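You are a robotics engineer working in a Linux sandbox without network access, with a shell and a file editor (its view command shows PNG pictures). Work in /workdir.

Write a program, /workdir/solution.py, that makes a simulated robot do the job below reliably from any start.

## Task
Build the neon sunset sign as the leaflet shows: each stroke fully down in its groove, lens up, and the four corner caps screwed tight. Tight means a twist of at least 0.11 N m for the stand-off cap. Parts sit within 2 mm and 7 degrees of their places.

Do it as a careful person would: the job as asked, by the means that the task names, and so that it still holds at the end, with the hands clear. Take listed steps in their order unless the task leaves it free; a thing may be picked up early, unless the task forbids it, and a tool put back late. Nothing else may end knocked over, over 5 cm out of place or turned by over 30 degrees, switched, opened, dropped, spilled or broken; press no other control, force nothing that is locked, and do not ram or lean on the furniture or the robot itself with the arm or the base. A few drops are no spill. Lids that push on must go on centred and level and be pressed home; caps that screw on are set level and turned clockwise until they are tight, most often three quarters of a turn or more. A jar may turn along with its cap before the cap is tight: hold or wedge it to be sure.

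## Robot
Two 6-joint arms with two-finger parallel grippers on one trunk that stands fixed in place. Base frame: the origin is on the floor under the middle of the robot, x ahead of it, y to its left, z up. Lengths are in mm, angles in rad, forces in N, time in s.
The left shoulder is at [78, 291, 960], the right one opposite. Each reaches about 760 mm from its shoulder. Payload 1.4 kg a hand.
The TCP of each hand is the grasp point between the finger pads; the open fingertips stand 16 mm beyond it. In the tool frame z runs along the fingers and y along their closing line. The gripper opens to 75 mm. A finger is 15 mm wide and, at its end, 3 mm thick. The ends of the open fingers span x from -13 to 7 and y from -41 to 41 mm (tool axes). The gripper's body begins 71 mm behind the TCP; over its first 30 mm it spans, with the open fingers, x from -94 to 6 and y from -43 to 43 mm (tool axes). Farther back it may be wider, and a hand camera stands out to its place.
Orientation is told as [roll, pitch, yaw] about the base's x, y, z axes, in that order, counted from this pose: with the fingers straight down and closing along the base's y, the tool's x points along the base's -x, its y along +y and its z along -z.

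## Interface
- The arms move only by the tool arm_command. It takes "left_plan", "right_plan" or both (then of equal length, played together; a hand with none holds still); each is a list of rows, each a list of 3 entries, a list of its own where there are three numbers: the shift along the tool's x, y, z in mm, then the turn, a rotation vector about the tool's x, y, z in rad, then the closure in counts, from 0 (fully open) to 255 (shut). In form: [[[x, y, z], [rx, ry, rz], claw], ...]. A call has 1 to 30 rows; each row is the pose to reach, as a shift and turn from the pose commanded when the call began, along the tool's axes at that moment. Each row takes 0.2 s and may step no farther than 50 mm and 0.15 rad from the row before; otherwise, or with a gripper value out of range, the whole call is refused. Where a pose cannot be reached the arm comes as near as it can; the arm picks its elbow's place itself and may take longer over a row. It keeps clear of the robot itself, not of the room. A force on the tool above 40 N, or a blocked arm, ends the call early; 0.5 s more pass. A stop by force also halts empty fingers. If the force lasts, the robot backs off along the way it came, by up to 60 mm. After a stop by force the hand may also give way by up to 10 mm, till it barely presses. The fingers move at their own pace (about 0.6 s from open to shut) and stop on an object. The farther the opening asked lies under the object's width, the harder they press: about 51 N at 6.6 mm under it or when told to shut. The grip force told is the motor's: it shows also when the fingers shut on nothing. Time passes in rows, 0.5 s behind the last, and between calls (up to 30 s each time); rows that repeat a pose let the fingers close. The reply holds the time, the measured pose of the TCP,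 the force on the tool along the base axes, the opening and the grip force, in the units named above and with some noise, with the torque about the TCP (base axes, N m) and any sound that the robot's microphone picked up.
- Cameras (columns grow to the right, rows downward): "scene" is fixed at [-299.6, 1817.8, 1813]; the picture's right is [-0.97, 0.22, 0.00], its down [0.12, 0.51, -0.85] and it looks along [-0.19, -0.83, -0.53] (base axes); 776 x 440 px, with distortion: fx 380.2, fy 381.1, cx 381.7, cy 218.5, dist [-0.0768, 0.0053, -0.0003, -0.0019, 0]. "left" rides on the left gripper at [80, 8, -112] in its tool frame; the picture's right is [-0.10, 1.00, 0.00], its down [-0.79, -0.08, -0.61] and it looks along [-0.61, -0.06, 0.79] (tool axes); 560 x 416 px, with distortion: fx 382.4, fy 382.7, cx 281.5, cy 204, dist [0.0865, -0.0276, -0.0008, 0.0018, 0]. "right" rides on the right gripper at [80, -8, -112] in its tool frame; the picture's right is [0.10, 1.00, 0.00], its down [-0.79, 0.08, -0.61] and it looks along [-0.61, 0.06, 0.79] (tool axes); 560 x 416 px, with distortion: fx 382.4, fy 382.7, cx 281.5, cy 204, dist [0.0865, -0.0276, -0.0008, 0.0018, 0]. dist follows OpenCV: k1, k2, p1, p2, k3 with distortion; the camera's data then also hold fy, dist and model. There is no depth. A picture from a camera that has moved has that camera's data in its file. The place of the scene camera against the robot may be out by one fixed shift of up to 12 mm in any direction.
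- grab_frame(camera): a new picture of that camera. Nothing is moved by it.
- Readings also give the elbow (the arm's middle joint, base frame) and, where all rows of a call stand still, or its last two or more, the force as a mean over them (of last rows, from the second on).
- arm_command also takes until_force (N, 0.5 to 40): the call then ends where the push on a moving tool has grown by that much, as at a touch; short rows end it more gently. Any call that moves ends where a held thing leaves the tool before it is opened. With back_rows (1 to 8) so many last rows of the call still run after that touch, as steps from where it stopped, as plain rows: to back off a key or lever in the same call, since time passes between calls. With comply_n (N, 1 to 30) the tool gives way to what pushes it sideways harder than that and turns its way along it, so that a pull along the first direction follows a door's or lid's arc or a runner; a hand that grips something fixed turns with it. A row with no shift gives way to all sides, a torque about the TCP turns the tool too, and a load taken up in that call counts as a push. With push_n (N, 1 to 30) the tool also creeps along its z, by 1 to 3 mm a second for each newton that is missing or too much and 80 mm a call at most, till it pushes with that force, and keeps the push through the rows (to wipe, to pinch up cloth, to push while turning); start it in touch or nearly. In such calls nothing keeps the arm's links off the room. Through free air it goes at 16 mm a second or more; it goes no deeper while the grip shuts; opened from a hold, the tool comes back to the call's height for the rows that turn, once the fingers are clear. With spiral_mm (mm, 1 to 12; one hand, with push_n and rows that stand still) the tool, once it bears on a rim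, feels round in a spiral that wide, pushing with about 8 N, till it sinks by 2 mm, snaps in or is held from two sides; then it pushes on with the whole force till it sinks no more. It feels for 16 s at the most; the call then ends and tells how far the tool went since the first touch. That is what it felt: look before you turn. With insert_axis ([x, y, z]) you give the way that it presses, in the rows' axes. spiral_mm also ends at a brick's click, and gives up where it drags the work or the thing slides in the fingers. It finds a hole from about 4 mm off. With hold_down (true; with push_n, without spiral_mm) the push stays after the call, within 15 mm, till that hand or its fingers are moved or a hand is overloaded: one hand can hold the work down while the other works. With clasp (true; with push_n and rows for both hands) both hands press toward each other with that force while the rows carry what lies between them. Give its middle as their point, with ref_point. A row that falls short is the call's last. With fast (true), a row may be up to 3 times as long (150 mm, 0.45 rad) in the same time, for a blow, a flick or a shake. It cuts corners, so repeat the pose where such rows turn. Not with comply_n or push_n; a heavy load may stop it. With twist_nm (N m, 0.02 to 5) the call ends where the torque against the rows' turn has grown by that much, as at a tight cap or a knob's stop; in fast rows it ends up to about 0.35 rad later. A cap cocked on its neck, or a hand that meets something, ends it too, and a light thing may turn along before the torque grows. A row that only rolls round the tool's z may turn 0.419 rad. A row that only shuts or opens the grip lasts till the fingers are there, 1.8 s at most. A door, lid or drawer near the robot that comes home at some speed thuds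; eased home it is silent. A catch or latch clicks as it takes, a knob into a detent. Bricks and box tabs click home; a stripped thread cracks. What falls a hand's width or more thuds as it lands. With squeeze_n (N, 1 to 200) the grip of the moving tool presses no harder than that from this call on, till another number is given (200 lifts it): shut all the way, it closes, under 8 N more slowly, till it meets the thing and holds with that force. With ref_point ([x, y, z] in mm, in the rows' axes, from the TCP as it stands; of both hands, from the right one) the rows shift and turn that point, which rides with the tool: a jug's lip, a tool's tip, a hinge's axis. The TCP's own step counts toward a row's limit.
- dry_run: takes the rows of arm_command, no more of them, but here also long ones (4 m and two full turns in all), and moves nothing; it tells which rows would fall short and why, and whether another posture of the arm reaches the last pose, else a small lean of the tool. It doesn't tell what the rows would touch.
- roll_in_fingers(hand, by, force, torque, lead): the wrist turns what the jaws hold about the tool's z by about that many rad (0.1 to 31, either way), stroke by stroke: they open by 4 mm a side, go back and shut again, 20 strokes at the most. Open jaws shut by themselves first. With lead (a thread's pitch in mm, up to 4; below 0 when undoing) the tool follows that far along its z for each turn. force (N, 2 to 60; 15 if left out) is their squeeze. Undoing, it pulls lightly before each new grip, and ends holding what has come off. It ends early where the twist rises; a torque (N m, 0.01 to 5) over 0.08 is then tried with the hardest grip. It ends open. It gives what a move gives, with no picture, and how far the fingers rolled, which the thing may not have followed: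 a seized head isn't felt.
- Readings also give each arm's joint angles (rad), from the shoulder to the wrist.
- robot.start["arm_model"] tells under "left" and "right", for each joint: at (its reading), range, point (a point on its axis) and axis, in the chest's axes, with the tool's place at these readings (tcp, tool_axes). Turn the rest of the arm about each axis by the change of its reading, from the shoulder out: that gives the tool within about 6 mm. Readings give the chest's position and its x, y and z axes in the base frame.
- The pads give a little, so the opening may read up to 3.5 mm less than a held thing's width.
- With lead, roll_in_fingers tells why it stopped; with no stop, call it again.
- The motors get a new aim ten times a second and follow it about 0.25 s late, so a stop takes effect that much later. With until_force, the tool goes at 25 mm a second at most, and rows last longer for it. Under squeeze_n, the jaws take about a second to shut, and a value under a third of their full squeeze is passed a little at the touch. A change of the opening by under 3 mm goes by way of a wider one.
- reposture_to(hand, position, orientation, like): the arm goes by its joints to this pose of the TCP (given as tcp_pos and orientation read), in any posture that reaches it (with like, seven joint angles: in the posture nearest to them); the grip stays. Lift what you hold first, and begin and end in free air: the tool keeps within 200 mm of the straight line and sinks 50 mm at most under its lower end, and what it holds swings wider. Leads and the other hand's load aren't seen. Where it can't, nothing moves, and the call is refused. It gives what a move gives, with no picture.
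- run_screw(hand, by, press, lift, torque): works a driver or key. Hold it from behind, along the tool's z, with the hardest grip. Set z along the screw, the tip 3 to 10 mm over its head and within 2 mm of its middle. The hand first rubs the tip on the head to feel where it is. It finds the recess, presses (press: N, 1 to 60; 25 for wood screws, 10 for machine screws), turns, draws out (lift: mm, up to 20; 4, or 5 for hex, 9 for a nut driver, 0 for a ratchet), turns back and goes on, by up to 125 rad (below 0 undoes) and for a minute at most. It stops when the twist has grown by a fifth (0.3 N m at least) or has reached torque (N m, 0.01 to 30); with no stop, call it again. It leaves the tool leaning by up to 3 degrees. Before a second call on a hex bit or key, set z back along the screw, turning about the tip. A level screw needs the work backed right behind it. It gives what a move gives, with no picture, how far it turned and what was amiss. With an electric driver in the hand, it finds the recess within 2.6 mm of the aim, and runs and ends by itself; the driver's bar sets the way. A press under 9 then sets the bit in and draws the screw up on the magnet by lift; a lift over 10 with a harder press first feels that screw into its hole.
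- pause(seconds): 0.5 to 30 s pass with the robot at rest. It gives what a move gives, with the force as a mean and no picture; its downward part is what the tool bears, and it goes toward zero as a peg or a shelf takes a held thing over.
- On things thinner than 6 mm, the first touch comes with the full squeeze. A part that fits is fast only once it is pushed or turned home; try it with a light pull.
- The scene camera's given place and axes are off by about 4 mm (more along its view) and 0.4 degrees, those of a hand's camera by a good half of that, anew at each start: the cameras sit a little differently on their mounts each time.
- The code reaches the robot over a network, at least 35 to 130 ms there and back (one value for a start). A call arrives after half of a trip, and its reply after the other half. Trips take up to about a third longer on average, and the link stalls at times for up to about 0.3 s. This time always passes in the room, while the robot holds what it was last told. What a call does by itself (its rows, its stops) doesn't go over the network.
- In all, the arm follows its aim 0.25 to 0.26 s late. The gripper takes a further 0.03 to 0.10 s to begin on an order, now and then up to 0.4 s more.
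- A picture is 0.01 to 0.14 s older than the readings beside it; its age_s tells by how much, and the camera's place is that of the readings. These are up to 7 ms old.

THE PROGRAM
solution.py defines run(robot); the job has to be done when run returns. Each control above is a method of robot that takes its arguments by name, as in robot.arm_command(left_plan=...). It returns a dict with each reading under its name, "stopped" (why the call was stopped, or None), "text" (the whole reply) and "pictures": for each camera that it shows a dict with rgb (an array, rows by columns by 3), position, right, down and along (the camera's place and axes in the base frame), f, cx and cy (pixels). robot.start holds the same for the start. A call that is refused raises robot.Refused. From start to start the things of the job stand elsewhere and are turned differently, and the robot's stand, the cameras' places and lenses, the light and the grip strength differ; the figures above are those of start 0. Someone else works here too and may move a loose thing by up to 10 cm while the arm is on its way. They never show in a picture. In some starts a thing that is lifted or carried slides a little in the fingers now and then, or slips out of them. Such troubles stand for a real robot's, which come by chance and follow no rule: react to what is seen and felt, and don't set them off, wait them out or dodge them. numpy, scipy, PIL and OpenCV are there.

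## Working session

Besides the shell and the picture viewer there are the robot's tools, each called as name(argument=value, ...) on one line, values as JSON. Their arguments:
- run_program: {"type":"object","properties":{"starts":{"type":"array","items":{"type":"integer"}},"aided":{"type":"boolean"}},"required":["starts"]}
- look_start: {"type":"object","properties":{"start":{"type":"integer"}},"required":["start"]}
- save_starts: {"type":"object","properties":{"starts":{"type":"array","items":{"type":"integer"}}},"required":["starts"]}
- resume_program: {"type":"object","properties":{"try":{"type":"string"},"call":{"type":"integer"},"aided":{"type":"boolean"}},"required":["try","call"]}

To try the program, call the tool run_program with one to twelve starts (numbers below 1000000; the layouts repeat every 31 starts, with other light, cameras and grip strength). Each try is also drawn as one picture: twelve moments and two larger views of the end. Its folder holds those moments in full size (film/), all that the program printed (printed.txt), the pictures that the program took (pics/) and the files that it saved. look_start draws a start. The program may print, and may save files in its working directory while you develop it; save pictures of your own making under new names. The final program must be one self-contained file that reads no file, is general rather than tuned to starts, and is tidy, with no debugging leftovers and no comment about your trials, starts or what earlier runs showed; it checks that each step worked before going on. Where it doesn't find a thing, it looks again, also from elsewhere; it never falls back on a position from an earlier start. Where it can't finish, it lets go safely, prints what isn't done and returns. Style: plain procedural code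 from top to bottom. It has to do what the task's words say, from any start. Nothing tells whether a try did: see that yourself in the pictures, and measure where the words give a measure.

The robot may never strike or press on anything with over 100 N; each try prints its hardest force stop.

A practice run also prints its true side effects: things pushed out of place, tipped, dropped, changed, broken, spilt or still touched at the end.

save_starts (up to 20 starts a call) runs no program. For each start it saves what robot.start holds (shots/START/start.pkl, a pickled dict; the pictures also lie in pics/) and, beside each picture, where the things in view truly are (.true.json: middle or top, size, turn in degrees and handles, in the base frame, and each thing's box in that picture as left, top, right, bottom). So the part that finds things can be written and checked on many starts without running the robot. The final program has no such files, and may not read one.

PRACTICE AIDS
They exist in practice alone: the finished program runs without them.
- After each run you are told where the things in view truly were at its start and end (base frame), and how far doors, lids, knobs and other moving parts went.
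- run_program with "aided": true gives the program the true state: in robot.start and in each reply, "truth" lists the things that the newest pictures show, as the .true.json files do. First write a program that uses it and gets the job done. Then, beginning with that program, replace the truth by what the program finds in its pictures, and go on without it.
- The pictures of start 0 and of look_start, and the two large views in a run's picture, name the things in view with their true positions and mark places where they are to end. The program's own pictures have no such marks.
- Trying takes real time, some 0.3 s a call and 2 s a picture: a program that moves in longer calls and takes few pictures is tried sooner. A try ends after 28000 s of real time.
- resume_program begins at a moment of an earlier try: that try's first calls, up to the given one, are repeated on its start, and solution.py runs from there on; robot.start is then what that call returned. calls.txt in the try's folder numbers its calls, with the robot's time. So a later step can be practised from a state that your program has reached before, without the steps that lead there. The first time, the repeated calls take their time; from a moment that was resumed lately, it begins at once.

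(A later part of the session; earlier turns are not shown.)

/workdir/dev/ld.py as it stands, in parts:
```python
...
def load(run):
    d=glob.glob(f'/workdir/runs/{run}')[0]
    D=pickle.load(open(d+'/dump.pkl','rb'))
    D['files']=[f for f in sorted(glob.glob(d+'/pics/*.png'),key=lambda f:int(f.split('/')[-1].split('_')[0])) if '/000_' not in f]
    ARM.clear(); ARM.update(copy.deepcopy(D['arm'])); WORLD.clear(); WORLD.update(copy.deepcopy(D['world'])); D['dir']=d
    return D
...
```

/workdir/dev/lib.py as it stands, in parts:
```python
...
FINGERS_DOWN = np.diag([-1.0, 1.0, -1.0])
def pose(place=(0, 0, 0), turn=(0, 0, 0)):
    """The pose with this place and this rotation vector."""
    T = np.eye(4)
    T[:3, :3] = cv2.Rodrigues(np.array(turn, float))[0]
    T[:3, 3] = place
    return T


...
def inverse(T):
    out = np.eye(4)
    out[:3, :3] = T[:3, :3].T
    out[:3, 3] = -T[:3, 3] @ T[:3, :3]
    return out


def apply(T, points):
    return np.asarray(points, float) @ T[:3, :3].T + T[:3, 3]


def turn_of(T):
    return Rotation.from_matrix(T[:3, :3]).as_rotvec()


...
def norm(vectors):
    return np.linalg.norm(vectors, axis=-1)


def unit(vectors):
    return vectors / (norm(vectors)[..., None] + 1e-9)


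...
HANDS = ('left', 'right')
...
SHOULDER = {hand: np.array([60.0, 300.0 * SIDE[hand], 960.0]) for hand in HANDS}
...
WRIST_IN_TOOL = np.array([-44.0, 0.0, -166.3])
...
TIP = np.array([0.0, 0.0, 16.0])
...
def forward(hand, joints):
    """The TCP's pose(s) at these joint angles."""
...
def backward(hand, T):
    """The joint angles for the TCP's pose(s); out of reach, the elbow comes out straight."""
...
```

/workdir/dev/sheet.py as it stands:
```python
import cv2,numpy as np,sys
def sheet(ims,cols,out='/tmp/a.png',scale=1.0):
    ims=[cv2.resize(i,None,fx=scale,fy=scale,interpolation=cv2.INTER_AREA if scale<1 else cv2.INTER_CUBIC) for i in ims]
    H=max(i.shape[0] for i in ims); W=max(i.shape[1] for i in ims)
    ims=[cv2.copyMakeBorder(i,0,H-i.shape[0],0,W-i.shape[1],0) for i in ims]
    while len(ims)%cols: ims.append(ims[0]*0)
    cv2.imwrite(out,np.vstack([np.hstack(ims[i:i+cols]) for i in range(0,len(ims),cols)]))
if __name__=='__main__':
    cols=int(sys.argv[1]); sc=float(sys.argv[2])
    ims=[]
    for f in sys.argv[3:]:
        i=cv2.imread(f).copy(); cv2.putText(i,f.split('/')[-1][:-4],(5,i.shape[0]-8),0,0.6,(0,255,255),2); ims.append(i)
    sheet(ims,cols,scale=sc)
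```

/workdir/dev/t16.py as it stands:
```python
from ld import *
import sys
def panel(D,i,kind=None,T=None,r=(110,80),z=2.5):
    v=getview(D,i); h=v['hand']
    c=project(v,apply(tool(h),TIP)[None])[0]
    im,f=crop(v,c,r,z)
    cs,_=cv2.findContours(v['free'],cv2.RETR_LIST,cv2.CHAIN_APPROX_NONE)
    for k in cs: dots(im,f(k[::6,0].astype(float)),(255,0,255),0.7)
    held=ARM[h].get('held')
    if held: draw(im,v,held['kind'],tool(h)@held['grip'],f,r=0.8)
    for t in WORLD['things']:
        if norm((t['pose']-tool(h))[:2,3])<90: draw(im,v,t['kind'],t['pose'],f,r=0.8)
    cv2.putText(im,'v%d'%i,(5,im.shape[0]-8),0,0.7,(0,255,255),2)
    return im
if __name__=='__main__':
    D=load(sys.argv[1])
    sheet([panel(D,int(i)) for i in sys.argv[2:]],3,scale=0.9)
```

```bash
cd /workdir/runs; for s in 24 25 3 0; do echo == $s; grep -e TRY -e RESULT -e PLAN 013_start$s/log.txt | grep -v 'NO PLAN' | sed -e 's/, / /g' -e 's/neon //' | cut -c1-215 | awk '{ $1=""; $2=""; print }' ; done | head -90
```

```text
== 24
  v29] PLAN 0 sun left 0.93 [626.17 348.58] tilt 22.0 8.0
  v34] TRY spiral sun above [-0.5 -0.1 6.1 -0.1 -0.1 -0.2] end [1.1 -0.9 1.6 1.1 -0.7 -0.4] seen [-0.0 0.3 3.3 0.9 -2.2 -0.2] [2.0 -1.0 8.0] 18.1 ('sun' [480.0 -44.0 775.0] -90.0)
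  v36] TRY peck sun above [-0.3 -0.5 5.7 -0.1 0.1 0.2] end [0.0 -0.7 1.7 -0.3 0.2 0.1] seen [0.0 0.3 3.2 -0.4 -1.1 0.5] [-0.0 -0.0 3.0] 6.3 ('sun' [480.0 -44.0 775.0] -89.0)
  v38] TRY light sun above [-0.1 -0.5 8.0 0.1 0.0 -0.0] end [3.8 3.0 5.1 0.9 -0.5 -0.3] seen [4.1 3.7 6.6 1.1 -0.7 -0.1] [-2.0 2.0 4.0] 6.2 ('sun' [483.0 -49.0 779.0] -90.0)
  v39] RESULT 0 ('sun' [483.0 -48.0 779.0] -89.0)
  v39] PLAN 1 ray left 0.19 [435.11 85.58] tilt 8.0 8.0
  v44] TRY light ray above [-0.6 0.9 7.0 0.0 0.0 -0.1] end [0.0 0.4 1.2 0.0 -0.2 0.1] seen [0.7 0.4 1.7 0.1 -0.3 -0.0] [-0.0 -1.0 2.0] 6.2 ('ray' [483.0 25.0 774.0] -108.0)
  v46] TRY spiral ray above [-0.3 -0.7 7.4 0.1 -0.1 0.2] end [1.3 0.9 1.1 3.0 -1.1 -0.0] seen [-0.5 0.5 2.6 3.1 -2.0 0.2] [6.0 -4.0 8.0] 18.2 ('ray' [483.0 25.0 774.0] -108.0)
  v48] TRY peck ray above [-0.5 -0.4 8.2 0.0 -0.3 0.0] end [0.0 1.4 1.5 0.5 -0.1 0.1] seen [-0.6 0.6 2.5 0.5 -1.0 -0.1] [-0.0 -0.0 2.0] 6.2 ('ray' [483.0 24.0 774.0] -108.0)
  v49] RESULT 1 ('ray' [481.0 25.0 774.0] -108.0)
  v49] PLAN 2 ray right 0.29 [507.01 -334.32] tilt 15.0 8.0
  v50] PLAN 3 ray right 0.26 [507.01 -334.32] tilt 15.0 8.0
  v51] PLAN 4 ray right 0.17 [507.01 -334.32] tilt 8.0 8.0
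  v52] PLAN 5 ray right 0.13 [507.01 -334.32] tilt 8.0 8.0
  v53] PLAN 6 hull right 2.03 [718.42 -483.12] tilt 46.0 8.0
  v58] TRY peck hull above [0.3 0.3 5.9 0.2 -0.3 0.0] end [-1.2 3.2 5.6 0.8 0.5 0.1] seen [-1.2 3.1 5.3 0.8 0.8 -0.0] [-1.0 -1.0 5.0] 6.1 ('hull' [459.0 -199.0 779.0] -90.0)
  v60] TRY light hull above [0.0 -0.0 8.2 0.1 -0.2 -0.0] end [-1.0 3.7 4.4 0.5 0.4 0.1] seen [-1.5 3.9 5.5 0.5 0.5 0.2] [0.0 -1.0 4.0] 6.2 ('hull' [459.0 -199.0 779.0] -90.0)
  v62] TRY spiral hull above [-0.3 -0.8 6.4 -0.0 -0.0 0.1] end [-1.1 0.7 5.0 3.6 2.9 -1.0] seen [-0.9 0.6 5.3 3.6 2.9 -1.0] [2.0 -1.0 8.0] 17.5 ('hull' [456.0 -198.0 780.0] -91.0)
  v63] RESULT 6 ('hull' [442.0 -200.0 779.0] -98.0)
  v63] PLAN 8 jib right 0.13 [407.26 -483.79] tilt 8.0 8.0
  v68] TRY spiral jib above [-0.4 -0.6 7.7 -0.4 0.3 0.1] end [-0.2 0.1 5.9 1.1 0.5 1.1] seen [-0.5 0.6 7.9 2.0 -0.0 1.2] [-1.0 1.0 8.0] 17.7 ('jib' [518.0 -170.0 781.0] -90.0)
  v70] TRY peck jib above [-0.2 0.3 6.3 -0.3 -0.1 -0.0] end [-1.5 2.1 6.4 0.5 0.1 -0.0] seen [-0.9 2.3 7.4 0.2 0.2 0.1] [2.0 0.0 5.0] 6.2 ('jib' [521.0 -169.0 781.0] -92.0)
  v72] TRY light jib above [-0.4 0.1 7.1 0.2 0.0 -0.2] end [-0.9 1.0 6.0 0.0 0.3 0.3] seen [-0.5 1.1 7.1 -0.2 0.4 0.2] [1.0 1.0 4.0] 6.2 ('jib' [519.0 -170.0 780.0] -91.0)
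  v73] RESULT 8 ('jib' [520.0 -170.0 779.0] -92.0)
  v73] PLAN 9 long wave left 0.15 [481.26 155.35] tilt 8.0 8.0
  v78] TRY light long wave above [-0.2 0.7 5.0 -0.1 0.2 -0.1] end [-1.9 1.0 5.8 -0.5 0.7 0.2] seen [-0.9 0.6 6.2 -0.2 0.5 0.1] [-0.0 1.0 2.0] 6.2 ('long wave' [416.0 -12.0 778.0] -90.0)
  v80] TRY spiral long wave above [-0.1 -0.3 6.9 -0.1 0.3 -0.1] end [-1.4 1.6 3.1 -2.7 -0.8 0.8] seen [-1.0 0.0 4.2 -3.8 1.0 0.9] [1.0 2.0 7.0] 18.1 ('long wave' [416.0 -12.0 777.0] -89.0)
  v82] TRY peck long wave above [-0.1 -0.9 7.4 -0.0 0.0 -0.0] end [-1.1 -1.6 7.0 -0.4 0.6 0.0] seen [-2.5 -1.1 8.4 -0.4 0.7 -0.1] [-3.0 3.0 5.0] 6.2 ('long wave' [418.0 -14.0 780.0] -90.0)
  v83] RESULT 9 ('long wave' [417.0 -14.0 778.0] -88.0)
  v83] PLAN 10 long wave left 0.43 [550.28 241.33] tilt 22.0 8.0
  v88] TRY peck long wave above [1.2 0.7 4.3 0.2 -0.2 0.1] end [0.4 0.7 1.7 -0.2 -0.0 -0.2] seen [1.0 -0.4 2.6 -0.0 -0.0 0.0] [-2.0 3.0 2.0] 6.1 ('long wave' [416.0 -110.0 776.0] -90.0)
  v90] TRY light long wave above [0.3 -0.7 7.6 -0.2 -0.0 0.1] end [-1.0 -2.3 5.2 -0.6 0.2 0.0] seen [-0.1 -3.1 6.8 -0.7 0.2 0.3] [-1.0 0.0 3.0] 6.2 ('long wave' [420.0 -112.0 779.0] -90.0)
  v92] TRY spiral long wave above [0.7 0.4 6.7 0.1 -0.5 0.0] end [1.6 -1.7 3.4 -2.1 3.4 0.8] seen [0.9 0.5 4.3 -2.1 3.2 0.6] [-2.0 -1.0 9.0] 18.0 ('long wave' [416.0 -112.0 777.0] -90.0)
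  v93] RESULT 10 ('long wave' [415.0 -111.0 776.0] -90.0)
  v93] PLAN 12 short wave right 0.31 [309.89 -474.97] tilt 8.0 8.0
  v98] TRY spiral short wave above [-0.9 0.9 5.9 -0.3 0.1 0.2] end [-0.9 0.5 0.6 1.1 -0.2 0.6] seen [-1.0 0.4 0.6 1.0 0.0 0.6] [-2.0 0.0 8.0] 17.9 ('short wave' [383.0 -61.0 775.0] -90.0)
  v100] TRY peck short wave above [0.3 -0.1 6.4 -0.1 0.0 -0.3] end [-2.1 3.5 5.2 0.4 0.7 0.0] seen [-2.2 3.5 5.2 0.3 0.7 -0.0] [0.0 2.0 5.0] 6.2 ('short wave' [384.0 -58.0 779.0] -90.0)
  v102] TRY light short wave above [-0.3 0.7 6.6 -0.1 0.3 -0.1] end [-0.3 0.6 5.4 0.5 0.1 -0.1] seen [-0.4 0.5 5.3 0.5 0.0 -0.0] [-1.0 0.0 4.0] 6.2 ('short wave' [381.0 -60.0 780.0] -90.0)
  v103] RESULT 12 ('short wave' [383.0 -61.0 774.0] -90.0)
  v103] PLAN 13 short wave right 0.47 [298.93 210.35] tilt 22.0 8.0
  v108] TRY light short wave above [0.3 -0.8 7.5 -0.1 0.2 0.1] end [0.7 -1.4 4.7 -0.8 -0.3 -0.3] seen [0.5 -1.4 4.9 -0.8 -0.2 -0.3] [-2.0 -1.0 7.0] 6.2 ('short wave' [382.0 -160.0 778.0] -91.0)
  v110] TRY spiral short wave above [0.2 -0.6 6.7 -0.1 -0.1 0.1] end [0.3 -0.6 4.9 -0.7 1.5 -1.3] seen [0.2 -0.7 4.9 -0.7 1.7 -1.3] [-4.0 -4.0 8.0] 17.4 ('short wave' [382.0 -160.0 778.0] -92.0)
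  v112] TRY peck short wave above [0.9 -1.4 6.9 0.0 -0.3 0.2] end [2.4 -2.0 5.5 0.1 -0.7 -0.1] seen [2.3 -2.0 5.7 0.1 -0.6 -0.1] [-2.0 -2.0 8.0] 6.2 ('short wave' [383.0 -158.0 778.0] -91.0)
  v113] RESULT 13 ('short wave' [381.0 -159.0 777.0] -88.0)
== 25
  v29] PLAN 0 sun left 0.62 [555.08 370.1] tilt 8.0 8.0
  v34] TRY spiral sun above [0.1 0.4 7.3 0.1 -0.1 -0.1] end [1.5 -1.1 2.5 0.8 0.5 -0.1] seen [0.7 0.0 2.1 0.5 -2.0 0.1] [-2.0 5.0 7.0] 17.6 ('sun' [430.0 105.0 778.0] -90.0)
  v36] TRY peck sun above [0.2 -0.7 4.2 -0.2 -0.2 -0.1] end [1.1 2.3 3.5 0.2 -0.4 -0.1] seen [2.0 1.3 4.4 -0.1 -0.1 -0.3] [0.0 -0.0 2.0] 6.2 ('sun' [431.0 102.0 780.0] -90.0)
  v38] TRY light sun above [0.1 -0.1 7.2 0.1 0.0 -0.1] end [1.4 0.1 3.6 -0.0 0.0 -0.1] seen [0.5 0.2 4.2 -0.5 -0.2 -0.1] [4.0 -1.0 6.0] 6.2 ('sun' [430.0 104.0 779.0] -90.0)
  v39] RESULT 0 ('sun' [427.0 104.0 779.0] -90.0)
  v39] PLAN 1 ray left 0.12 [430.13 393.96] tilt 8.0 8.0
  v44] TRY light ray above [-0.2 0.6 5.3 0.2 0.2 0.1] end [-0.5 -0.1 0.8 -0.4 0.3 0.1] seen [1.5 -0.1 0.7 -0.3 1.8 0.4] [-4.0 1.0 3.0] 6.1 ('ray' [432.0 175.0 774.0] -107.0)
  v46] TRY spiral ray above [-0.7 1.4 6.1 0.1 0.0 0.0] end [1.3 0.2 -0.8 -2.3 -0.6 0.0] seen [1.3 -0.3 1.4 -2.4 0.3 0.0] [-3.0 1.0 8.0] 18.0 ('ray' [432.0 174.0 775.0] -108.0)
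  v48] TRY peck ray above [-0.4 -0.3 7.4 -0.0 0.0 0.1] end [-0.6 0.2 -0.4 -0.2 0.0 0.1] seen [1.3 -0.3 1.3 -0.3 1.2 0.3] [-1.0 2.0 3.0] 6.1 ('ray' [432.0 174.0 774.0] -108.0)
  v49] RESULT 1 ('ray' [431.0 174.0 774.0] -108.0)
  v49] PLAN 2 ray right 0.88 [474.96 -194.01] tilt 29.0 8.0
  v54] TRY peck ray above [0.3 0.3 6.1 -0.1 -0.2 -0.1] end [4.2 0.2 4.2 -0.0 -1.1 -0.0] seen [4.6 -1.3 4.1 -0.1 -1.9 -0.2] [-0.0 -2.0 -1.0] 6.2 ('ray' [472.0 149.0 779.0] 34.0)
  v56] TRY light ray above [-1.1 -0.7 4.1 -0.2 0.1 0.0] end [2.2 1.7 3.1 0.5 -1.0 -0.1] seen [2.6 0.4 4.7 0.4 -0.7 -0.3] [1.0 0.0 2.0] 6.2 ('ray' [470.0 149.0 779.0] 34.0)
  v58] TRY spiral ray above [-0.3 -0.5 3.5 -0.1 0.1 0.1] end [1.7 -0.0 0.2 0.3 -5.1 -0.2] seen [0.4 0.9 2.4 0.3 -5.1 0.1] [1.0 0.0 8.0] 18.0 ('ray' [470.0 150.0 776.0] 35.0)
  v59] RESULT 2 ('ray' [470.0 149.0 774.0] 36.0)
  v59] PLAN 4 ray right 1.42 [533.55 -357.11] tilt 22.0 34.0
  v64] TRY spiral ray above [0.3 -0.1 8.3 -0.0 -0.0 -0.0] end [0.7 -1.4 1.2 -1.2 0.2 -1.1] seen [-1.2 -1.1 1.7 -1.2 0.2 -1.2] [3.0 2.0 8.0] 17.9 ('ray' [469.0 66.0 776.0] -37.0)
  v66] TRY peck ray above [-0.6 -0.2 4.7 0.1 0.2 0.1] end [-0.9 -1.3 1.4 -0.5 0.6 0.1] seen [-0.5 -1.6 1.4 -0.6 0.7 -0.0] [-1.0 -2.0 0.0] 6.1 ('ray' [469.0 66.0 776.0] -36.0)
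  v68] TRY light ray above [0.3 1.8 3.4 0.2 -0.1 -0.1] end [0.6 -0.5 3.1 -0.3 -0.0 0.1] seen [1.6 -0.9 4.2 -0.3 -0.1 0.1] [-0.0 -0.0 1.0] 6.1 ('ray' [467.0 67.0 779.0] -36.0)
  v69] RESULT 4 ('ray' [467.0 67.0 776.0] -35.0)
  v69] PLAN 5 ray right 0.63 [627.89 -232.77] tilt 22.0 8.0
  v74] TRY light ray above [-0.1 -0.4 7.2 -0.1 -0.1 -0.1] end [1.1 -0.1 0.8 -0.1 -0.2 0.1] seen [2.0 -0.3 2.2 -0.2 0.4 0.1] [-2.0 -2.0 2.0] 6.2 ('ray' [433.0 40.0 776.0] 108.0)
  v76] TRY spiral ray above [0.3 -0.8 9.4 0.0 0.1 0.1] end [-0.8 -3.5 2.0 -4.7 -2.1 -0.7] seen [2.3 -4.2 4.7 -5.1 -3.4 -0.3] [1.0 0.0 8.0] 17.9 ('ray' [436.0 42.0 779.0] 107.0)
  v78] TRY peck ray above [0.6 -0.6 7.9 -0.1 0.3 0.1] end [1.7 0.7 0.1 -0.4 0.2 -0.0] seen [1.8 0.4 2.0 -0.5 1.5 -0.3] [-2.0 -1.0 3.0] 6.2 ('ray' [433.0 40.0 775.0] 108.0)
  v79] RESULT 5 ('ray' [433.0 40.0 774.0] 108.0)
  v79] PLAN 6 hull right 0.3 [482.88 -288.63] tilt 0.0 8.0
  v84] TRY peck hull above [0.2 0.4 8.0 -0.1 0.0 -0.2] end [0.2 0.1 2.6 -0.0 -0.3 0.1] seen [0.0 -0.3 2.7 0.1 -0.6 0.2] [-0.0 2.0 3.0] 6.2 ('hull' [406.0 -50.0 776.0] -90.0)
  v86] TRY light hull above [-1.7 1.5 8.5 0.4 0.3 -0.1] end [-2.0 2.5 4.9 0.6 -0.2 -0.1] seen [-1.4 2.6 5.8 0.8 0.0 -0.2] [-0.0 2.0 5.0] 6.2 ('hull' [409.0 -49.0 779.0] -90.0)
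  v88] TRY spiral hull above [0.1 0.5 6.2 -0.0 0.2 -0.2] end [-0.0 -0.6 1.3 0.2 -0.9 -0.3] seen [0.4 -0.1 2.8 0.4 -1.1 -0.2] [1.0 2.0 7.0] 17.9 ('hull' [406.0 -51.0 776.0] -90.0)
  v89] RESULT 6 ('hull' [406.0 -51.0 774.0] -90.0)
  v89] PLAN 8 jib right 0.2 [398.98 -233.27] tilt 8.0 8.0
  v94] TRY spiral jib above [1.6 0.0 6.7 0.2 -0.0 -0.3] end [-0.4 -0.2 6.4 2.7 2.3 -0.9] seen [0.1 1.1 8.0 3.4 1.7 -0.8] [4.0 3.0 8.0] 17.4 ('jib' [470.0 -18.0 781.0] -93.0)
  v96] TRY peck jib above [-0.3 0.7 6.8 -0.1 0.1 -0.0] end [-0.4 1.7 6.7 0.3 -0.1 0.4] seen [-0.3 2.1 7.6 1.0 -0.6 0.4] [0.0 1.0 5.0] 6.2 ('jib' [471.0 -18.0 781.0] -92.0)
  v98] TRY light jib above [-1.6 0.7 6.1 0.1 0.1 0.1] end [-2.3 0.3 5.8 0.0 0.6 0.2] seen [-1.5 1.5 7.4 1.2 0.0 0.1] [1.0 1.0 5.0] 6.2 ('jib' [470.0 -16.0 781.0] -92.0)
  v99] RESULT 8 ('jib' [468.0 -16.0 774.0] -90.0)
  v99] PLAN 9 long wave left 0.17 [341.9 436.43] tilt 8.0 8.0
  v104] TRY light long wave above [-0.2 0.5 7.6 -0.1 -0.1 -0.0] end [0.2 0.5 0.9 -0.3 -0.0 0.3] seen [0.4 0.1 1.1 -0.4 0.1 0.3] [-4.0 1.0 4.0] 6.2 ('long wave' [367.0 142.0 774.0] 90.0)
  v106] TRY spiral long wave above [0.9 -0.1 6.2 -0.0 -0.1 0.1] end [1.5 0.4 0.5 0.0 1.2 -0.4] seen [0.7 0.3 1.6 0.3 0.2 -0.5] [0.0 -2.0 9.0] 18.2 ('long wave' [367.0 142.0 775.0] 90.0)
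  v108] TRY peck long wave above [0.5 0.3 6.8 -0.0 0.2 0.1] end [1.0 0.6 1.3 -0.2 -0.0 -0.1] seen [0.5 0.4 1.7 -0.5 0.5 -0.1] [-1.0 0.0 5.0] 6.2 ('long wave' [367.0 142.0 775.0] 90.0)
  v109] RESULT 9 ('long wave' [367.0 142.0 774.0] 90.0)
== 3
  v29] PLAN 0 sun left 0.68 [536.02 343.63] tilt 15.0 8.0
  v34] TRY spiral sun above [-0.7 0.1 6.2 0.0 0.1 0.2] end [0.8 0.2 -1.3 1.5 -0.6 0.3] seen [2.4 0.2 0.8 1.5 -2.5 0.6] [-4.0 2.0 8.0] 18.2 ('sun' [480.0 6.0 774.0] -89.0)
  v36] TRY peck sun above [-0.5 -0.9 3.9 -0.2 0.1 -0.0] end [1.2 1.5 2.8 0.2 -0.5 -0.0] seen [2.4 1.3 4.1 -0.0 -0.4 -0.1] [1.0 0.0 2.0] 6.1 ('sun' [481.0 5.0 779.0] -90.0)
```

```bash
cd /workdir/dev; python - <<'E'
from ld import *
D=load('013_start25')
for i in (92,93,94,96,99):
    for t in D['views'][i]['truth']:
        if 'jib' in t['name'] or (i==99 and ('board' in t['name'] or 'hull' in t['name'])): print(i,{k:v for k,v in t.items() if k!='box'})
E
grep -v settle ../runs/013_start25/log.txt | grep -e ' v9[0-6]\]' | cut -c1-330; python t16.py 013_start25 92 93 94 96 98 99
```

```text
92 {'name': 'neon jib', 'centre': [389.0, -237.0, 748.0], 'size': [41.0, 66.0, 15.0], 'yaw': -88.0, 'tilt': 1, 'foot_top_z': [740.0, 756.0]}
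93 {'name': 'neon jib', 'centre': [469.0, -15.0, 801.0], 'size': [41.0, 66.0, 15.0], 'yaw': -90.0, 'tilt': 1, 'foot_top_z': [793.0, 810.0]}
94 {'name': 'neon jib', 'centre': [470.0, -18.0, 781.0], 'size': [41.0, 66.0, 15.0], 'yaw': -93.0, 'tilt': 6, 'foot_top_z': [770.0, 792.0]}
96 {'name': 'neon jib', 'centre': [471.0, -18.0, 781.0], 'size': [41.0, 66.0, 15.0], 'yaw': -92.0, 'tilt': 5, 'foot_top_z': [770.0, 792.0]}
99 {'name': 'grooved backboard', 'centre': [431.0, 42.0, 760.0], 'size': [340.0, 240.0, 40.0], 'yaw': -90.0, 'tilt': 0, 'foot_top_z': [740.0, 780.0]}
99 {'name': 'neon hull', 'centre': [406.0, -51.0, 774.0], 'size': [101.0, 28.0, 15.0], 'yaw': -90.0, 'tilt': 0, 'foot_top_z': [766.0, 781.0]}
99 {'name': 'neon jib', 'centre': [468.0, -16.0, 774.0], 'size': [41.0, 66.0, 15.0], 'yaw': -90.0, 'tilt': 0, 'foot_top_z': [766.0, 781.0]}
[485 c285 v90]   refit jib [-1.57, -1.61, 0.36] 0.18 96 0.97
[487 c287 v91]   refit jib [-0.08, 0.67, 0.32] -0.07 93 0.94
[490 c290 v91] closed 6.6 51.4
[490 c291 v92]   grip [-0.6, -1.41, -0.27] [-1.1, 1.7, 0.78] 43 0.88
[493 c293 v93]   grip [-1.3, -1.39, -0.34] [-3.37, 1.45, 0.83] 43 0.88
[493 c293 v93]   board [0.42, 0.98, 0.75] [0.11, 0.07, 0.2] 239 0.83
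[516 c298 v93] TEXT the right tool went since the first touch: [0.1, 0.6, 0.1]
[516 c298 v93] stopped None
[516 c299 v94]   grip [0.1, 0.1, 0.92] [0.46, -0.76, 0.25] 36 0.73
[516 c299 v94]   board [-1.3, 0.35, -0.69] [-0.15, 0.16, 0.06] 205 0.8
[516 c299 v94] TRY spiral jib above [1.6, 0.0, 6.7, 0.2, -0.0, -0.3] end [-0.4, -0.2, 6.4, 2.7, 2.3, -0.9] seen [0.1, 1.1, 8.0, 3.4, 1.7, -0.8] [4.0, 3.0, 8.0] 17.4 ('neon jib', [470.0, -18.0, 781.0], -93.0)
[517 c302 v95]   grip [-0.33, -0.41, -0.33] [-1.02, 0.38, 0.23] 45 0.92
[517 c302 v95]   board [0.67, -0.28, 0.72] [0.09, -0.06, 0.01] 236 0.85
[526 c306 v96]   grip [0.16, 0.27, 0.23] [0.65, -0.51, -0.01] 43 0.88
[526 c306 v96]   board [-0.12, 0.02, -0.66] [0.0, 0.02, -0.04] 212 0.82
[526 c306 v96] TRY peck jib above [-0.3, 0.7, 6.8, -0.1, 0.1, -0.0] end [-0.4, 1.7, 6.7, 0.3, -0.1, 0.4] seen [-0.3, 2.1, 7.6, 1.0, -0.6, 0.4] [0.0, 1.0, 5.0] 6.2 ('neon jib', [471.0, -18.0, 781.0], -92.0)
```

View /tmp/a.png

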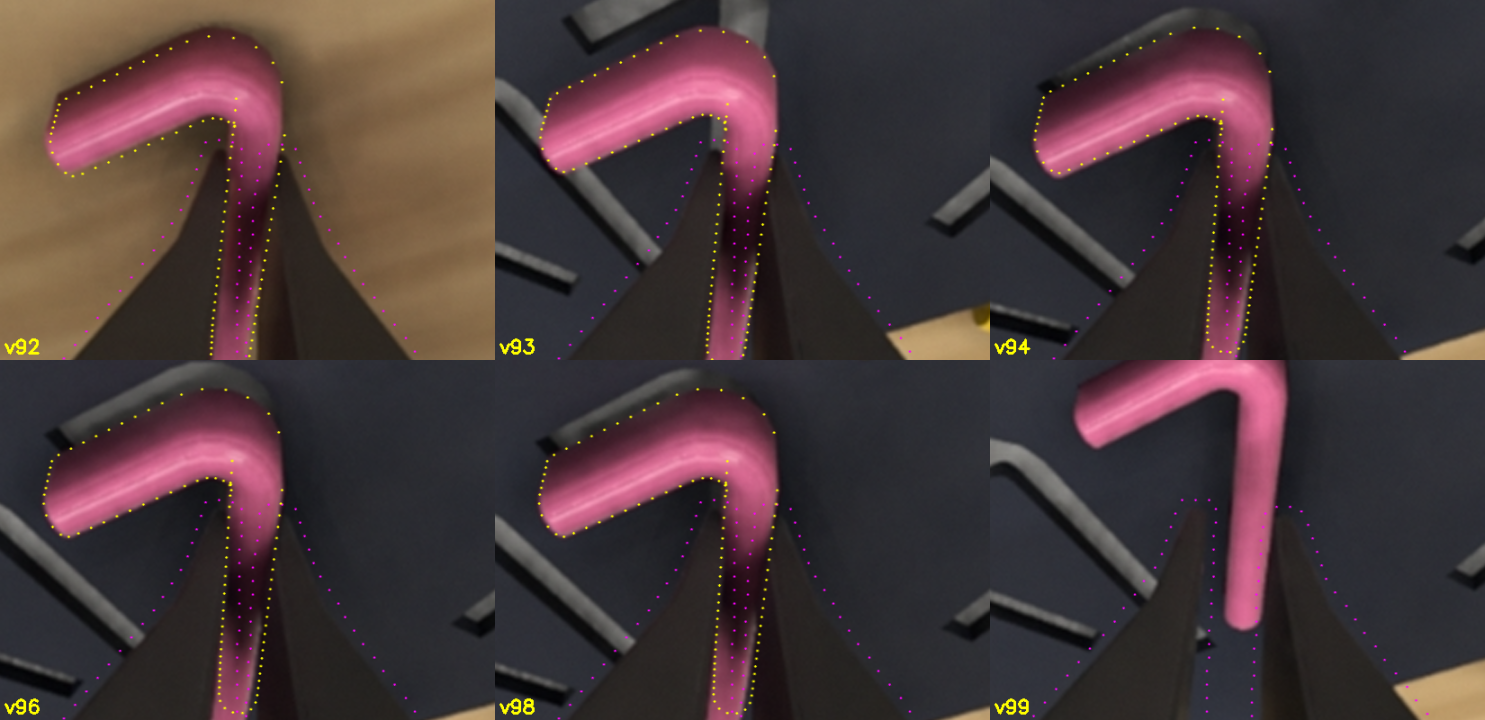

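```bash
cd /workdir/dev; cat > t17.py <<'E'
from ld import *
def jac(h,q):
    T=forward(h,q); J=[]
    for j in range(6):
        U=forward(h,q+1e-4*np.eye(6)[j]); J.append(np.r_[(U-T)[:3,3]/1000,turn_of(U@inverse(T))]/1e-4)
    return np.array(J)
for run in ['013_start24','013_start25','013_start3','013_start0']:
    D=load(run); X={h:[] for h in HANDS}; prev=None; ok={h:True for h in HANDS}
    for tag,r,aims in D['trace']:
        for h in HANDS:
            if prev is not None and np.abs(aims[h]-prev[h]).max()>1e-9:
                if tag=='drive' and ok[h]:
                    Tr=pose(r[h+'_tcp_pos']); Tr[:3,:3]=Rotation.from_euler('xyz',r[h+'_orientation']).as_matrix()@FINGERS_DOWN
                    q=backward(h,Tr); lag=backward(h,aims[h])-q
                    if q[2]>0.8: X[h].append(np.r_[lag,-jac(h,q)@np.r_[r[h+'_force'],r[h+'_wrist_torque']]])
        if tag=='still': ok={h:False for h in HANDS}
        if tag=='anchor': ok={h:True for h in HANDS}
        prev=aims
    A=np.vstack([X[h] for h in HANDS if X[h]])
    print(run,len(A))
    for j in range(6):
        l,t=A[:,j],A[:,6+j]
        c=np.polyfit(l,t,1)
        print('  ',j,'k %.1f  b %.2f  r %.2f  lag sd %.2f mean %.2f tau sd %.2f'%(c[0],c[1],np.corrcoef(l,t)[0,1],np.degrees(l.std()),np.degrees(l.mean()),t.std()))
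E
python t17.py
```

```text
013_start24 192
   0 k 4.1  b -0.01  r 0.05  lag sd 0.18 mean -0.03 tau sd 0.29
   1 k 32.1  b -0.02  r 0.41  lag sd 0.51 mean 0.23 tau sd 0.69
   2 k 19.2  b -0.09  r 0.21  lag sd 0.56 mean 0.05 tau sd 0.90
   3 k 1.1  b -0.14  r 0.02  lag sd 0.54 mean -0.24 tau sd 0.67
   4 k 1.0  b 0.01  r 0.04  lag sd 0.27 mean -0.04 tau sd 0.11
   5 k 3.4  b -0.00  r 0.15  lag sd 0.25 mean -0.03 tau sd 0.10
013_start25 177
   0 k 1.6  b -0.01  r 0.02  lag sd 0.16 mean 0.00 tau sd 0.21
   1 k 30.7  b 0.04  r 0.41  lag sd 0.44 mean 0.20 tau sd 0.58
   2 k 18.3  b 0.04  r 0.19  lag sd 0.45 mean 0.05 tau sd 0.73
   3 k 5.6  b -0.01  r 0.09  lag sd 0.49 mean -0.17 tau sd 0.53
   4 k 2.6  b 0.01  r 0.12  lag sd 0.23 mean -0.03 tau sd 0.09
   5 k 1.7  b -0.01  r 0.10  lag sd 0.25 mean 0.01 tau sd 0.07
013_start3 181
   0 k 16.4  b 0.00  r 0.13  lag sd 0.13 mean -0.01 tau sd 0.29
   1 k 38.7  b 0.05  r 0.49  lag sd 0.45 mean 0.13 tau sd 0.62
   2 k 42.4  b -0.02  r 0.36  lag sd 0.38 mean 0.09 tau sd 0.78
   3 k -1.5  b -0.03  r -0.02  lag sd 0.49 mean -0.22 tau sd 0.56
   4 k 5.5  b 0.00  r 0.21  lag sd 0.25 mean -0.02 tau sd 0.11
   5 k 2.1  b -0.02  r 0.10  lag sd 0.21 mean -0.05 tau sd 0.08
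013_start0 154
   0 k 13.7  b 0.01  r 0.15  lag sd 0.15 mean 0.01 tau sd 0.24
   1 k 22.5  b 0.06  r 0.23  lag sd 0.39 mean 0.18 tau sd 0.68
   2 k 39.9  b -0.08  r 0.27  lag sd 0.36 mean 0.08 tau sd 0.93
   3 k -2.5  b -0.10  r -0.03  lag sd 0.47 mean -0.12 tau sd 0.68
   4 k 1.2  b 0.00  r 0.06  lag sd 0.25 mean 0.01 tau sd 0.09
   5 k 2.2  b -0.00  r 0.08  lag sd 0.22 mean 0.01 tau sd 0.11
```

```bash
cd /workdir/dev; cat > t17.py <<'E'
from ld import *
def jac(h,q):
    T=forward(h,q); J=[]
    for j in range(6):
        U=forward(h,q+1e-4*np.eye(6)[j]); J.append((apply(U,TIP)-apply(T,TIP))/1000/1e-4)
    return np.array(J)
A=[]
for run in ['013_start24','013_start25','013_start3','013_start0']:
    D=load(run); prev=None; pt=0
    for tag,r,aims in D['trace']:
        for h in HANDS:
            if prev is not None and np.abs(aims[h]-prev[h]).max()>1e-9 and tag=='drive' and h+'_mean force' in r and 5.9<r['t']-pt<7.5:
                    Tr=pose(r[h+'_tcp_pos']); Tr[:3,:3]=Rotation.from_euler('xyz',r[h+'_orientation']).as_matrix()@FINGERS_DOWN
                    q=backward(h,Tr); lag=backward(h,aims[h])-q
                    A.append(np.r_[lag,-jac(h,q)@r[h+'_mean force'],r[h+'_mean force'],(aims[h]-Tr)[:3,3]])
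        prev=aims; pt=r['t']
A=np.array(A); print(len(A))
for j in range(6):
    l,t=A[:,j],A[:,6+j]
    print(j,'k %.1f / %.1f r %.2f lag mean %.2f sd %.2f'%(l@t/(l@l),t@t/(l@t),np.corrcoef(l,t)[0,1],np.degrees(l.mean()),np.degrees(l.std())),'tau mean %.2f sd %.2f'%(t.mean(),t.std()))
print(np.polyfit(A[:,17],A[:,14],1),A[:,14].mean(),A[:,17].mean())
E
python t17.py; cd ../runs; for s in 3 0; do grep -e TRY -e RESULT -e PLAN 013_start$s/log.txt | grep -v 'NO PLAN' | sed -e 's/, / /g' -e 's/neon //' -e 's/above.*end/end/' -e 's/seen \(\[[^]]*\]\).*(/\1 (/' | cut -c1-150 | awk '{ $1=""; $2=""; print }' ; done | sed -n '3,62p'
```

```text
0
  v36] TRY peck sun end [1.2 1.5 2.8 0.2 -0.5 -0.0] [2.4 1.3 4.1 -0.0 -0.4 -0.1] ('sun' [481.0 5.0 779.0] -90.0)
  v38] TRY light sun end [2.1 4.3 3.8 1.2 -0.7 -0.1] [1.7 5.2 4.5 1.1 -0.9 0.2] ('sun' [485.0 6.0 779.0] -90.0)
  v39] RESULT 0 ('sun' [484.0 6.0 779.0] -88.0)
  v39] PLAN 1 ray left 0.15 [438.74 211.4] tilt 8.0 8.0
  v44] TRY light ray end [-0.4 -0.2 0.9 0.1 0.1 0.5] [1.5 -0.3 1.8 0.0 0.4 0.4] ('ray' [482.0 74.0 774.0] 72.0)
  v46] TRY spiral ray end [0.9 2.0 4.5 3.6 -0.4 -0.6] [1.7 1.9 5.4 3.7 -1.1 -0.8] ('ray' [483.0 72.0 779.0] 71.0)
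  v48] TRY peck ray end [-0.0 1.0 0.9 0.1 0.3 0.2] [1.3 0.5 1.8 -0.0 0.6 0.1] ('ray' [483.0 74.0 774.0] 72.0)
  v49] RESULT 1 ('ray' [483.0 74.0 774.0] 72.0)
  v49] PLAN 2 ray left 0.36 [417.53 261.3] tilt 15.0 8.0
  v54] TRY peck ray end [-0.7 0.4 1.2 0.0 -0.0 0.2] [0.2 0.7 1.9 -0.1 3.0 0.1] ('ray' [518.0 49.0 775.0] -144.0)
  v56] TRY light ray end [0.8 -1.0 4.7 -0.3 -0.3 -0.0] [1.3 -1.0 5.2 -0.3 -0.8 0.3] ('ray' [521.0 49.0 778.0] -144.0)
  v58] TRY spiral ray end [-0.8 -2.4 3.7 -4.7 -2.0 -0.4] [0.4 -3.3 5.7 -4.8 -2.9 -0.2] ('ray' [521.0 47.0 779.0] -144.0)
  v59] RESULT 2 ('ray' [511.0 59.0 779.0] -147.0)
  v59] PLAN 9 long wave right 0.68 [420.15 -314.18] tilt 16.0 8.0
  v64] TRY spiral long wave end [-2.1 -0.5 2.0 0.2 2.9 1.1] [-1.3 -0.4 4.2 -0.3 3.2 1.1] ('long wave' [417.0 41.0 777.0] -89.0)
  v66] TRY peck long wave end [-0.7 -0.4 3.3 -0.7 -0.0 -0.0] [-0.6 -0.3 4.8 -1.0 -0.2 0.2] ('long wave' [417.0 41.0 776.0] -90.0)
  v68] TRY light long wave end [-2.9 0.5 7.4 0.0 0.6 0.3] [-2.8 1.1 8.7 0.0 0.5 0.5] ('long wave' [418.0 43.0 780.0] -90.0)
  v69] RESULT 9 ('long wave' [414.0 42.0 778.0] -88.0)
  v69] PLAN 10 long wave right 0.29 [296.76 178.67] tilt 15.0 8.0
  v74] TRY light long wave end [1.1 -0.2 5.4 -0.2 -0.5 -0.5] [1.8 0.9 5.8 -0.5 0.1 -0.2] ('long wave' [416.0 -57.0 779.0] -91.0)
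  v76] TRY spiral long wave end [-1.9 -1.3 0.1 3.6 0.7 -0.1] [0.2 0.1 1.8 3.7 0.7 -0.1] ('long wave' [417.0 -59.0 775.0] -91.0)
  v78] TRY peck long wave end [1.3 -0.6 3.9 -0.8 -0.2 -0.1] [-0.0 -0.9 5.0 -1.2 0.7 -0.3] ('long wave' [417.0 -59.0 778.0] -91.0)
  v79] RESULT 10 ('long wave' [416.0 -59.0 774.0] -90.0)
  v79] PLAN 11 long wave left 0.84 [341.16 268.46] tilt 29.0 8.0
  v84] TRY peck long wave end [2.4 0.1 4.4 0.0 -0.1 -0.1] [2.1 -0.6 5.3 -0.3 0.6 -0.1] ('long wave' [416.0 -163.0 778.0] 89.0)
  v86] TRY light long wave end [3.3 2.4 5.5 0.5 -0.6 -0.1] [3.9 2.3 6.6 0.4 -0.1 -0.1] ('long wave' [419.0 -165.0 779.0] 89.0)
  v88] TRY spiral long wave end [1.8 1.1 7.9 4.2 -6.2 -1.0] [3.6 1.5 10.3 4.1 -6.0 -1.1] ('long wave' [417.0 -164.0 783.0] 88.0)
  v89] RESULT 11 ('long wave' [414.0 -160.0 779.0] 92.0)
  v89] PLAN 12 short wave right 0.12 [431.62 -272.1] tilt 8.0 8.0
  v94] TRY spiral short wave end [2.9 1.8 5.0 -2.7 1.3 -0.7] [2.9 1.7 5.3 -2.6 1.0 -0.6] ('short wave' [383.0 -6.0 778.0] -91.0)
  v96] TRY peck short wave end [1.8 -1.0 6.0 -0.0 -0.3 0.1] [1.6 -1.0 6.1 -0.2 0.2 -0.0] ('short wave' [383.0 -5.0 779.0] -91.0)
  v98] TRY light short wave end [-0.1 -0.5 5.9 -0.5 -0.1 -0.2] [-0.1 -0.6 6.1 -0.4 -0.1 -0.3] ('short wave' [383.0 -7.0 778.0] -91.0)
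  v99] RESULT 12 ('short wave' [381.0 -8.0 777.0] -89.0)
  v99] PLAN 13 short wave left 1.42 [681.61 260.49] tilt 35.0 8.0
  v104] TRY light short wave end [-0.3 -0.3 2.0 -0.0 0.4 0.1] [-0.9 0.2 2.2 0.1 0.1 0.2] ('short wave' [382.0 -109.0 775.0] 90.0)
  v106] TRY spiral short wave end [-0.7 -1.8 2.1 -3.1 5.6 -0.7] [-0.8 -1.7 1.9 -3.2 6.0 -0.6] ('short wave' [383.0 -110.0 776.0] 89.0)
  v108] TRY peck short wave end [0.4 0.9 0.9 0.3 -0.4 0.3] [-0.1 -0.2 2.0 0.3 -0.6 0.4] ('short wave' [383.0 -110.0 775.0] 91.0)
  v109] RESULT 13 ('short wave' [383.0 -110.0 774.0] 90.0)
  v109] PLAN 14 gull right 1.54 [344.06 -446.88] tilt 35.0 8.0
  v114] TRY peck gull end [-2.1 3.0 4.9 1.0 0.5 0.3] [-1.6 2.8 4.7 2.1 1.7 0.4] ('gull' [572.0 53.0 779.0] -84.0)
  v116] TRY light gull end [-1.7 2.8 4.8 0.9 0.6 0.2] [-1.6 2.6 4.7 1.4 1.1 0.1] ('gull' [572.0 54.0 779.0] -84.0)
  v118] TRY spiral gull end [-4.0 0.2 -0.2 5.9 2.7 1.0] [-4.0 0.2 -0.2 5.9 2.7 1.0] ('gull' [571.0 54.0 775.0] -83.0)
  v119] RESULT 14 ('gull' [568.0 53.0 777.0] -80.0)
  v29] PLAN 0 sun left 0.85 [494.17 316.61] tilt 8.0 8.0
  v34] TRY spiral sun end [1.5 -1.5 2.3 1.7 -0.7 0.7] [-0.5 1.0 5.0 1.0 -5.6 0.8] ('sun' [503.0 41.0 778.0] -94.0)
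  v36] TRY peck sun end [0.1 1.1 2.5 0.3 0.5 -0.2] [-0.2 0.4 2.4 0.1 0.3 -0.3] ('sun' [503.0 39.0 777.0] -95.0)
  v38] TRY light sun end [0.5 3.9 5.7 0.9 -0.5 0.3] [1.1 3.4 4.9 0.9 -0.2 0.3] ('sun' [506.0 38.0 780.0] -94.0)
  v39] RESULT 0 ('sun' [502.0 40.0 774.0] -95.0)
  v39] PLAN 1 ray left 0.17 [439.1 229.8] tilt 8.0 8.0
  v44] TRY light ray end [-0.2 0.3 3.4 -0.1 0.3 -0.1] [0.7 0.4 3.3 -0.0 0.3 -0.1] ('ray' [511.0 107.0 777.0] 67.0)
  v46] TRY spiral ray end [-2.8 1.5 3.2 5.1 0.0 -0.6] [-2.7 1.7 3.1 5.2 0.0 -0.8] ('ray' [514.0 106.0 779.0] 67.0)
  v48] TRY peck ray end [0.6 0.3 2.4 -0.1 0.2 0.2] [0.6 0.2 3.7 -0.1 -0.3 0.2] ('ray' [511.0 107.0 777.0] 68.0)
  v49] RESULT 1 ('ray' [511.0 108.0 774.0] 67.0)
  v49] PLAN 2 ray left 0.48 [323.76 -129.0] tilt 22.0 8.0
  v54] TRY peck ray end [-1.5 2.3 4.6 0.5 0.3 -0.2] [-1.2 3.0 4.2 0.4 0.7 0.2] ('ray' [547.0 77.0 779.0] 32.0)
  v56] TRY light ray end [-0.6 0.8 3.2 0.2 0.3 -0.2] [-0.4 1.1 3.4 0.1 0.5 0.1] ('ray' [545.0 78.0 778.0] 32.0)
  v58] TRY spiral ray end [1.6 1.1 2.5 5.3 3.4 -0.5] [0.5 2.7 4.8 5.5 2.9 -0.2] ('ray' [545.0 77.0 779.0] 31.0)
  v59] RESULT 2 ('ray' [539.0 85.0 775.0] 34.0)
  v59] PLAN 3 ray left 0.6 [353.67 326.17] tilt 22.0 8.0
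  v64] TRY spiral ray end [1.4 1.6 1.8 -0.7 -0.7 0.3] [0.5 -0.3 2.9 -0.7 1.3 -0.0] ('ray' [553.0 36.0 777.0] 176.0)Traceback (most recent call last):
  File "/workdir/dev/t17.py", line 19, in <module>
    l,t=A[:,j],A[:,6+j]
        ~^^^^^
IndexError: too many indices for array: array is 1-dimensional, but 2 were indexed
```

```bash
cd /workdir/dev; sed -i "s/ and h+'_mean force' in r and 5.9<r\['t'\]-pt<7.5/ and 6.05<r['t']-pt<6.35 and r[h+'_tcp_pos'][2]<815/; s/_mean force'\]/_force']/g" t17.py; python t17.py; python - <<'E'
import json,glob,collections
S=collections.defaultdict(collections.Counter)
for f in glob.glob('/workdir/shots/*/pics/000_scene.true.json'):
    for t in json.load(open(f))['things']: S[t['name']][(tuple(t['size']),tuple(t['foot_top_z']),t['centre'][2])]+=1
for k in S: print(k,S[k].most_common(2))
E
```

```text
68
0 k 44.0 / 1122.8 r 0.20 lag mean -0.01 sd 0.08 tau mean 0.00 sd 0.32
1 k 80.4 / 126.4 r 0.07 lag mean 0.89 sd 0.40 tau mean 1.48 sd 0.88
2 k 58.2 / 118.2 r 0.57 lag mean 0.39 sd 0.68 tau mean 0.74 sd 0.87
3 k -4.8 / -136.8 r -0.31 lag mean -0.90 sd 0.77 tau mean -0.01 sd 0.53
4 k 12.5 / 80.9 r 0.43 lag mean -0.01 sd 0.24 tau mean 0.04 sd 0.13
5 k -2.0 / -163.7 r -0.16 lag mean -0.03 sd 0.22 tau mean -0.02 sd 0.07
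[-0.39614444 -0.11214327] 3.35 -8.73959816790166
grooved backboard [(((340.0, 240.0, 40.0), (740.0, 780.0), 760.0), 31)]
neon sun [(((80.0, 41.0, 15.0), (740.0, 755.0), 748.0), 31)]
neon ray [(((34.0, 8.0, 15.0), (740.0, 755.0), 748.0), 132)]
neon hull [(((101.0, 28.0, 15.0), (740.0, 755.0), 748.0), 31)]
neon mainsail [(((57.0, 78.0, 15.0), (740.0, 755.0), 748.0), 31)]
neon jib [(((41.0, 66.0, 15.0), (740.0, 755.0), 748.0), 29)]
long neon wave [(((83.0, 18.0, 15.0), (740.0, 755.0), 748.0), 92)]
short neon wave [(((59.0, 15.0, 15.0), (740.0, 755.0), 748.0), 52)]
neon gull [(((47.0, 21.0, 15.0), (740.0, 755.0), 748.0), 46)]
stand-off cap [(((23.0, 23.0, 14.0), (740.0, 754.0), 747.0), 17)]
leaflet [(((420.0, 193.0, 265.0), (740.0, 1005.0), 873.0), 1)]
```

```bash
cd /workdir/dev; cat > t17.py <<'E'
from ld import *
rows=[]
for run in ['013_start24','013_start25','013_start3','013_start0']:
    D=load(run); prev=None; pt=0; pr=None
    for tag,r,aims in D['trace']:
        for h in HANDS:
            def rd(r):
                Tr=pose(r[h+'_tcp_pos']); Tr[:3,:3]=Rotation.from_euler('xyz',r[h+'_orientation']).as_matrix()@FINGERS_DOWN; return Tr
            if prev is not None and np.abs(aims[h]-prev[h]).max()>1e-9 and tag=='drive' and 6.05<r['t']-pt<6.35 and r[h+'_tcp_pos'][2]<815:
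                    Tr=rd(r); q=backward(h,Tr); lag=backward(h,aims[h])-q
                    rad=unit((Tr[:3,3]-SHOULDER[h])*[1,1,0]); tan=np.cross([0,0,1],rad); B=np.array([rad,tan,[0,0,1]])
                    d=B@(apply(Tr,TIP)-apply(aims[h],TIP)); rot=B@turn_of(Tr@inverse(aims[h]))
                    wr=B@(apply(Tr,TIP)-apply(Tr,WRIST_IN_TOOL))
                    rows.append(np.r_[norm((Tr[:3,3]-SHOULDER[h])[:2]),wr[:2],d,np.degrees(rot),B@r[h+'_force'],np.degrees(lag)])
        prev=aims; pt=r['t']; pr=r
A=np.array(rows); A=A[A[:,5]>7.8]; A=A[np.argsort(A[:,1])]
print('radius wrist-lever(r,t) | tip-aim | rot | force | lag')
for a in A[::2]: print(a[:3].round(),a[3:6].round(1),a[6:9].round(1),a[9:12].round(),a[12:].round(1))
E
python t17.py
```

```text
radius wrist-lever(r,t) | tip-aim | rot | force | lag
[414. -34. -27.] [-0.  -0.4  8.4] [-0.2  0.2  0.1] [1. 2. 3.] [-0.   0.6  0.8 -1.7 -0.2  0. ]
[433. -21.   4.] [ 1.6  1.9 10.7] [ 0.4 -0.3  0.4] [-1.  1.  4.] [ 0.1  1.   0.8 -1.5 -0.5 -0.3]
[401. -17. -51.] [ 0.6 -0.7 12.3] [-0.4 -0.3 -0.2] [-0.  1.  4.] [-0.1  1.5  0.5 -1.7 -0.5 -0.3]
[485. -15.  24.] [1.  0.1 8.7] [ 0.2 -0.2  0.1] [-1. -0.  6.] [-0.   0.6  0.8 -1.2 -0.2 -0.2]
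[478. -12.   8.] [ 1.8 -0.7 13.9] [ 0.2 -0.9  0.3] [-4.  0.  5.] [-0.1  1.7  0.  -0.9 -0.2 -0.4]
[441.  -2. -15.] [-0.9 -0.4  8.5] [-0.3 -0.  -0.2] [-2.  1.  4.] [-0.1  1.   0.2 -1.2 -0.3 -0.3]
[347.  -2.   8.] [0.2 0.5 8.2] [-0.  -0.2 -0.1] [-1. -0.  5.] [ 0.1  1.3  0.3 -1.3  0.   0.2]
[499.  -0.   5.] [ 1.7 -1.1 13. ] [-0.  -0.5  0.2] [1. 0. 5.] [ 0.1  1.2  0.7 -1.3  0.   0.3]
[505.   1. -18.] [ 0.9 -1.4  8.1] [-0.  -0.2 -0.1] [-0. -1.  2.] [-0.2  0.6  0.8 -1.1  0.  -0.1]
[476.   8.   9.] [ 2.3  1.  12.3] [ 0.  -0.7  0.1] [ 2. -0.  5.] [-0.1  1.3  0.5 -1.1  0.   0. ]
[352.   9.  32.] [ 1.6  1.1 11.8] [ 0.5 -0.3 -0.1] [-2. -1.  8.] [ 0.1  1.6  0.7 -2.   0.5 -0.1]
[533.  10.  15.] [2.9 0.  9.2] [ 0.1 -0.7 -0.1] [ 3. -0.  4.] [-0.   0.7  0.6 -0.6 -0.1  0.1]
[435.  11. -21.] [ 1.5 -1.3 11.4] [-0.2 -0.1 -0.2] [4. 0. 6.] [-0.1  1.   1.1 -2.   0.2  0.1]
[532.  17. -65.] [ 0.9  0.5 10.4] [ 0.2 -0.4 -0.2] [3. 2. 3.] [ 0.   1.   0.4 -0.9 -0.1  0.2]
[397.  24. 101.] [ 2.2  1.4 10.5] [ 0.7 -0.3  0.1] [-0. -1.  4.] [ 0.   1.   0.8 -1.7  0.7  0.1]
[546.  28. -10.] [ 2.2  0.6 12.5] [ 0.1 -0.8  0.2] [-0. -1.  3.] [ 0.   1.4  0.1 -0.6 -0.1 -0.1]
[497.  44.  81.] [ 1.2  0.6 11.7] [ 0.3 -0.2  0.2] [ 1. -1.  2.] [ 0.   1.   0.9 -1.9  0.3  0.2]
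[584.  52. -12.] [ 2.  -0.9 11.1] [-0.1 -0.4  0. ] [3. 0. 4.] [-0.1  0.7  1.1 -1.4  0.  -0.1]
[516.  59. -19.] [0.1 0.4 8.7] [-0.  -0.4  0.2] [-4. -0.  3.] [ 0.   1.2 -0.2 -0.6 -0.  -0.2]
[625.  63.  25.] [ 3.5 -0.5 11.8] [-0.1 -1.2  0.3] [-4.  1.  2.] [ 0.1  1.4 -0.6  0.3  0.1  0.3]
```

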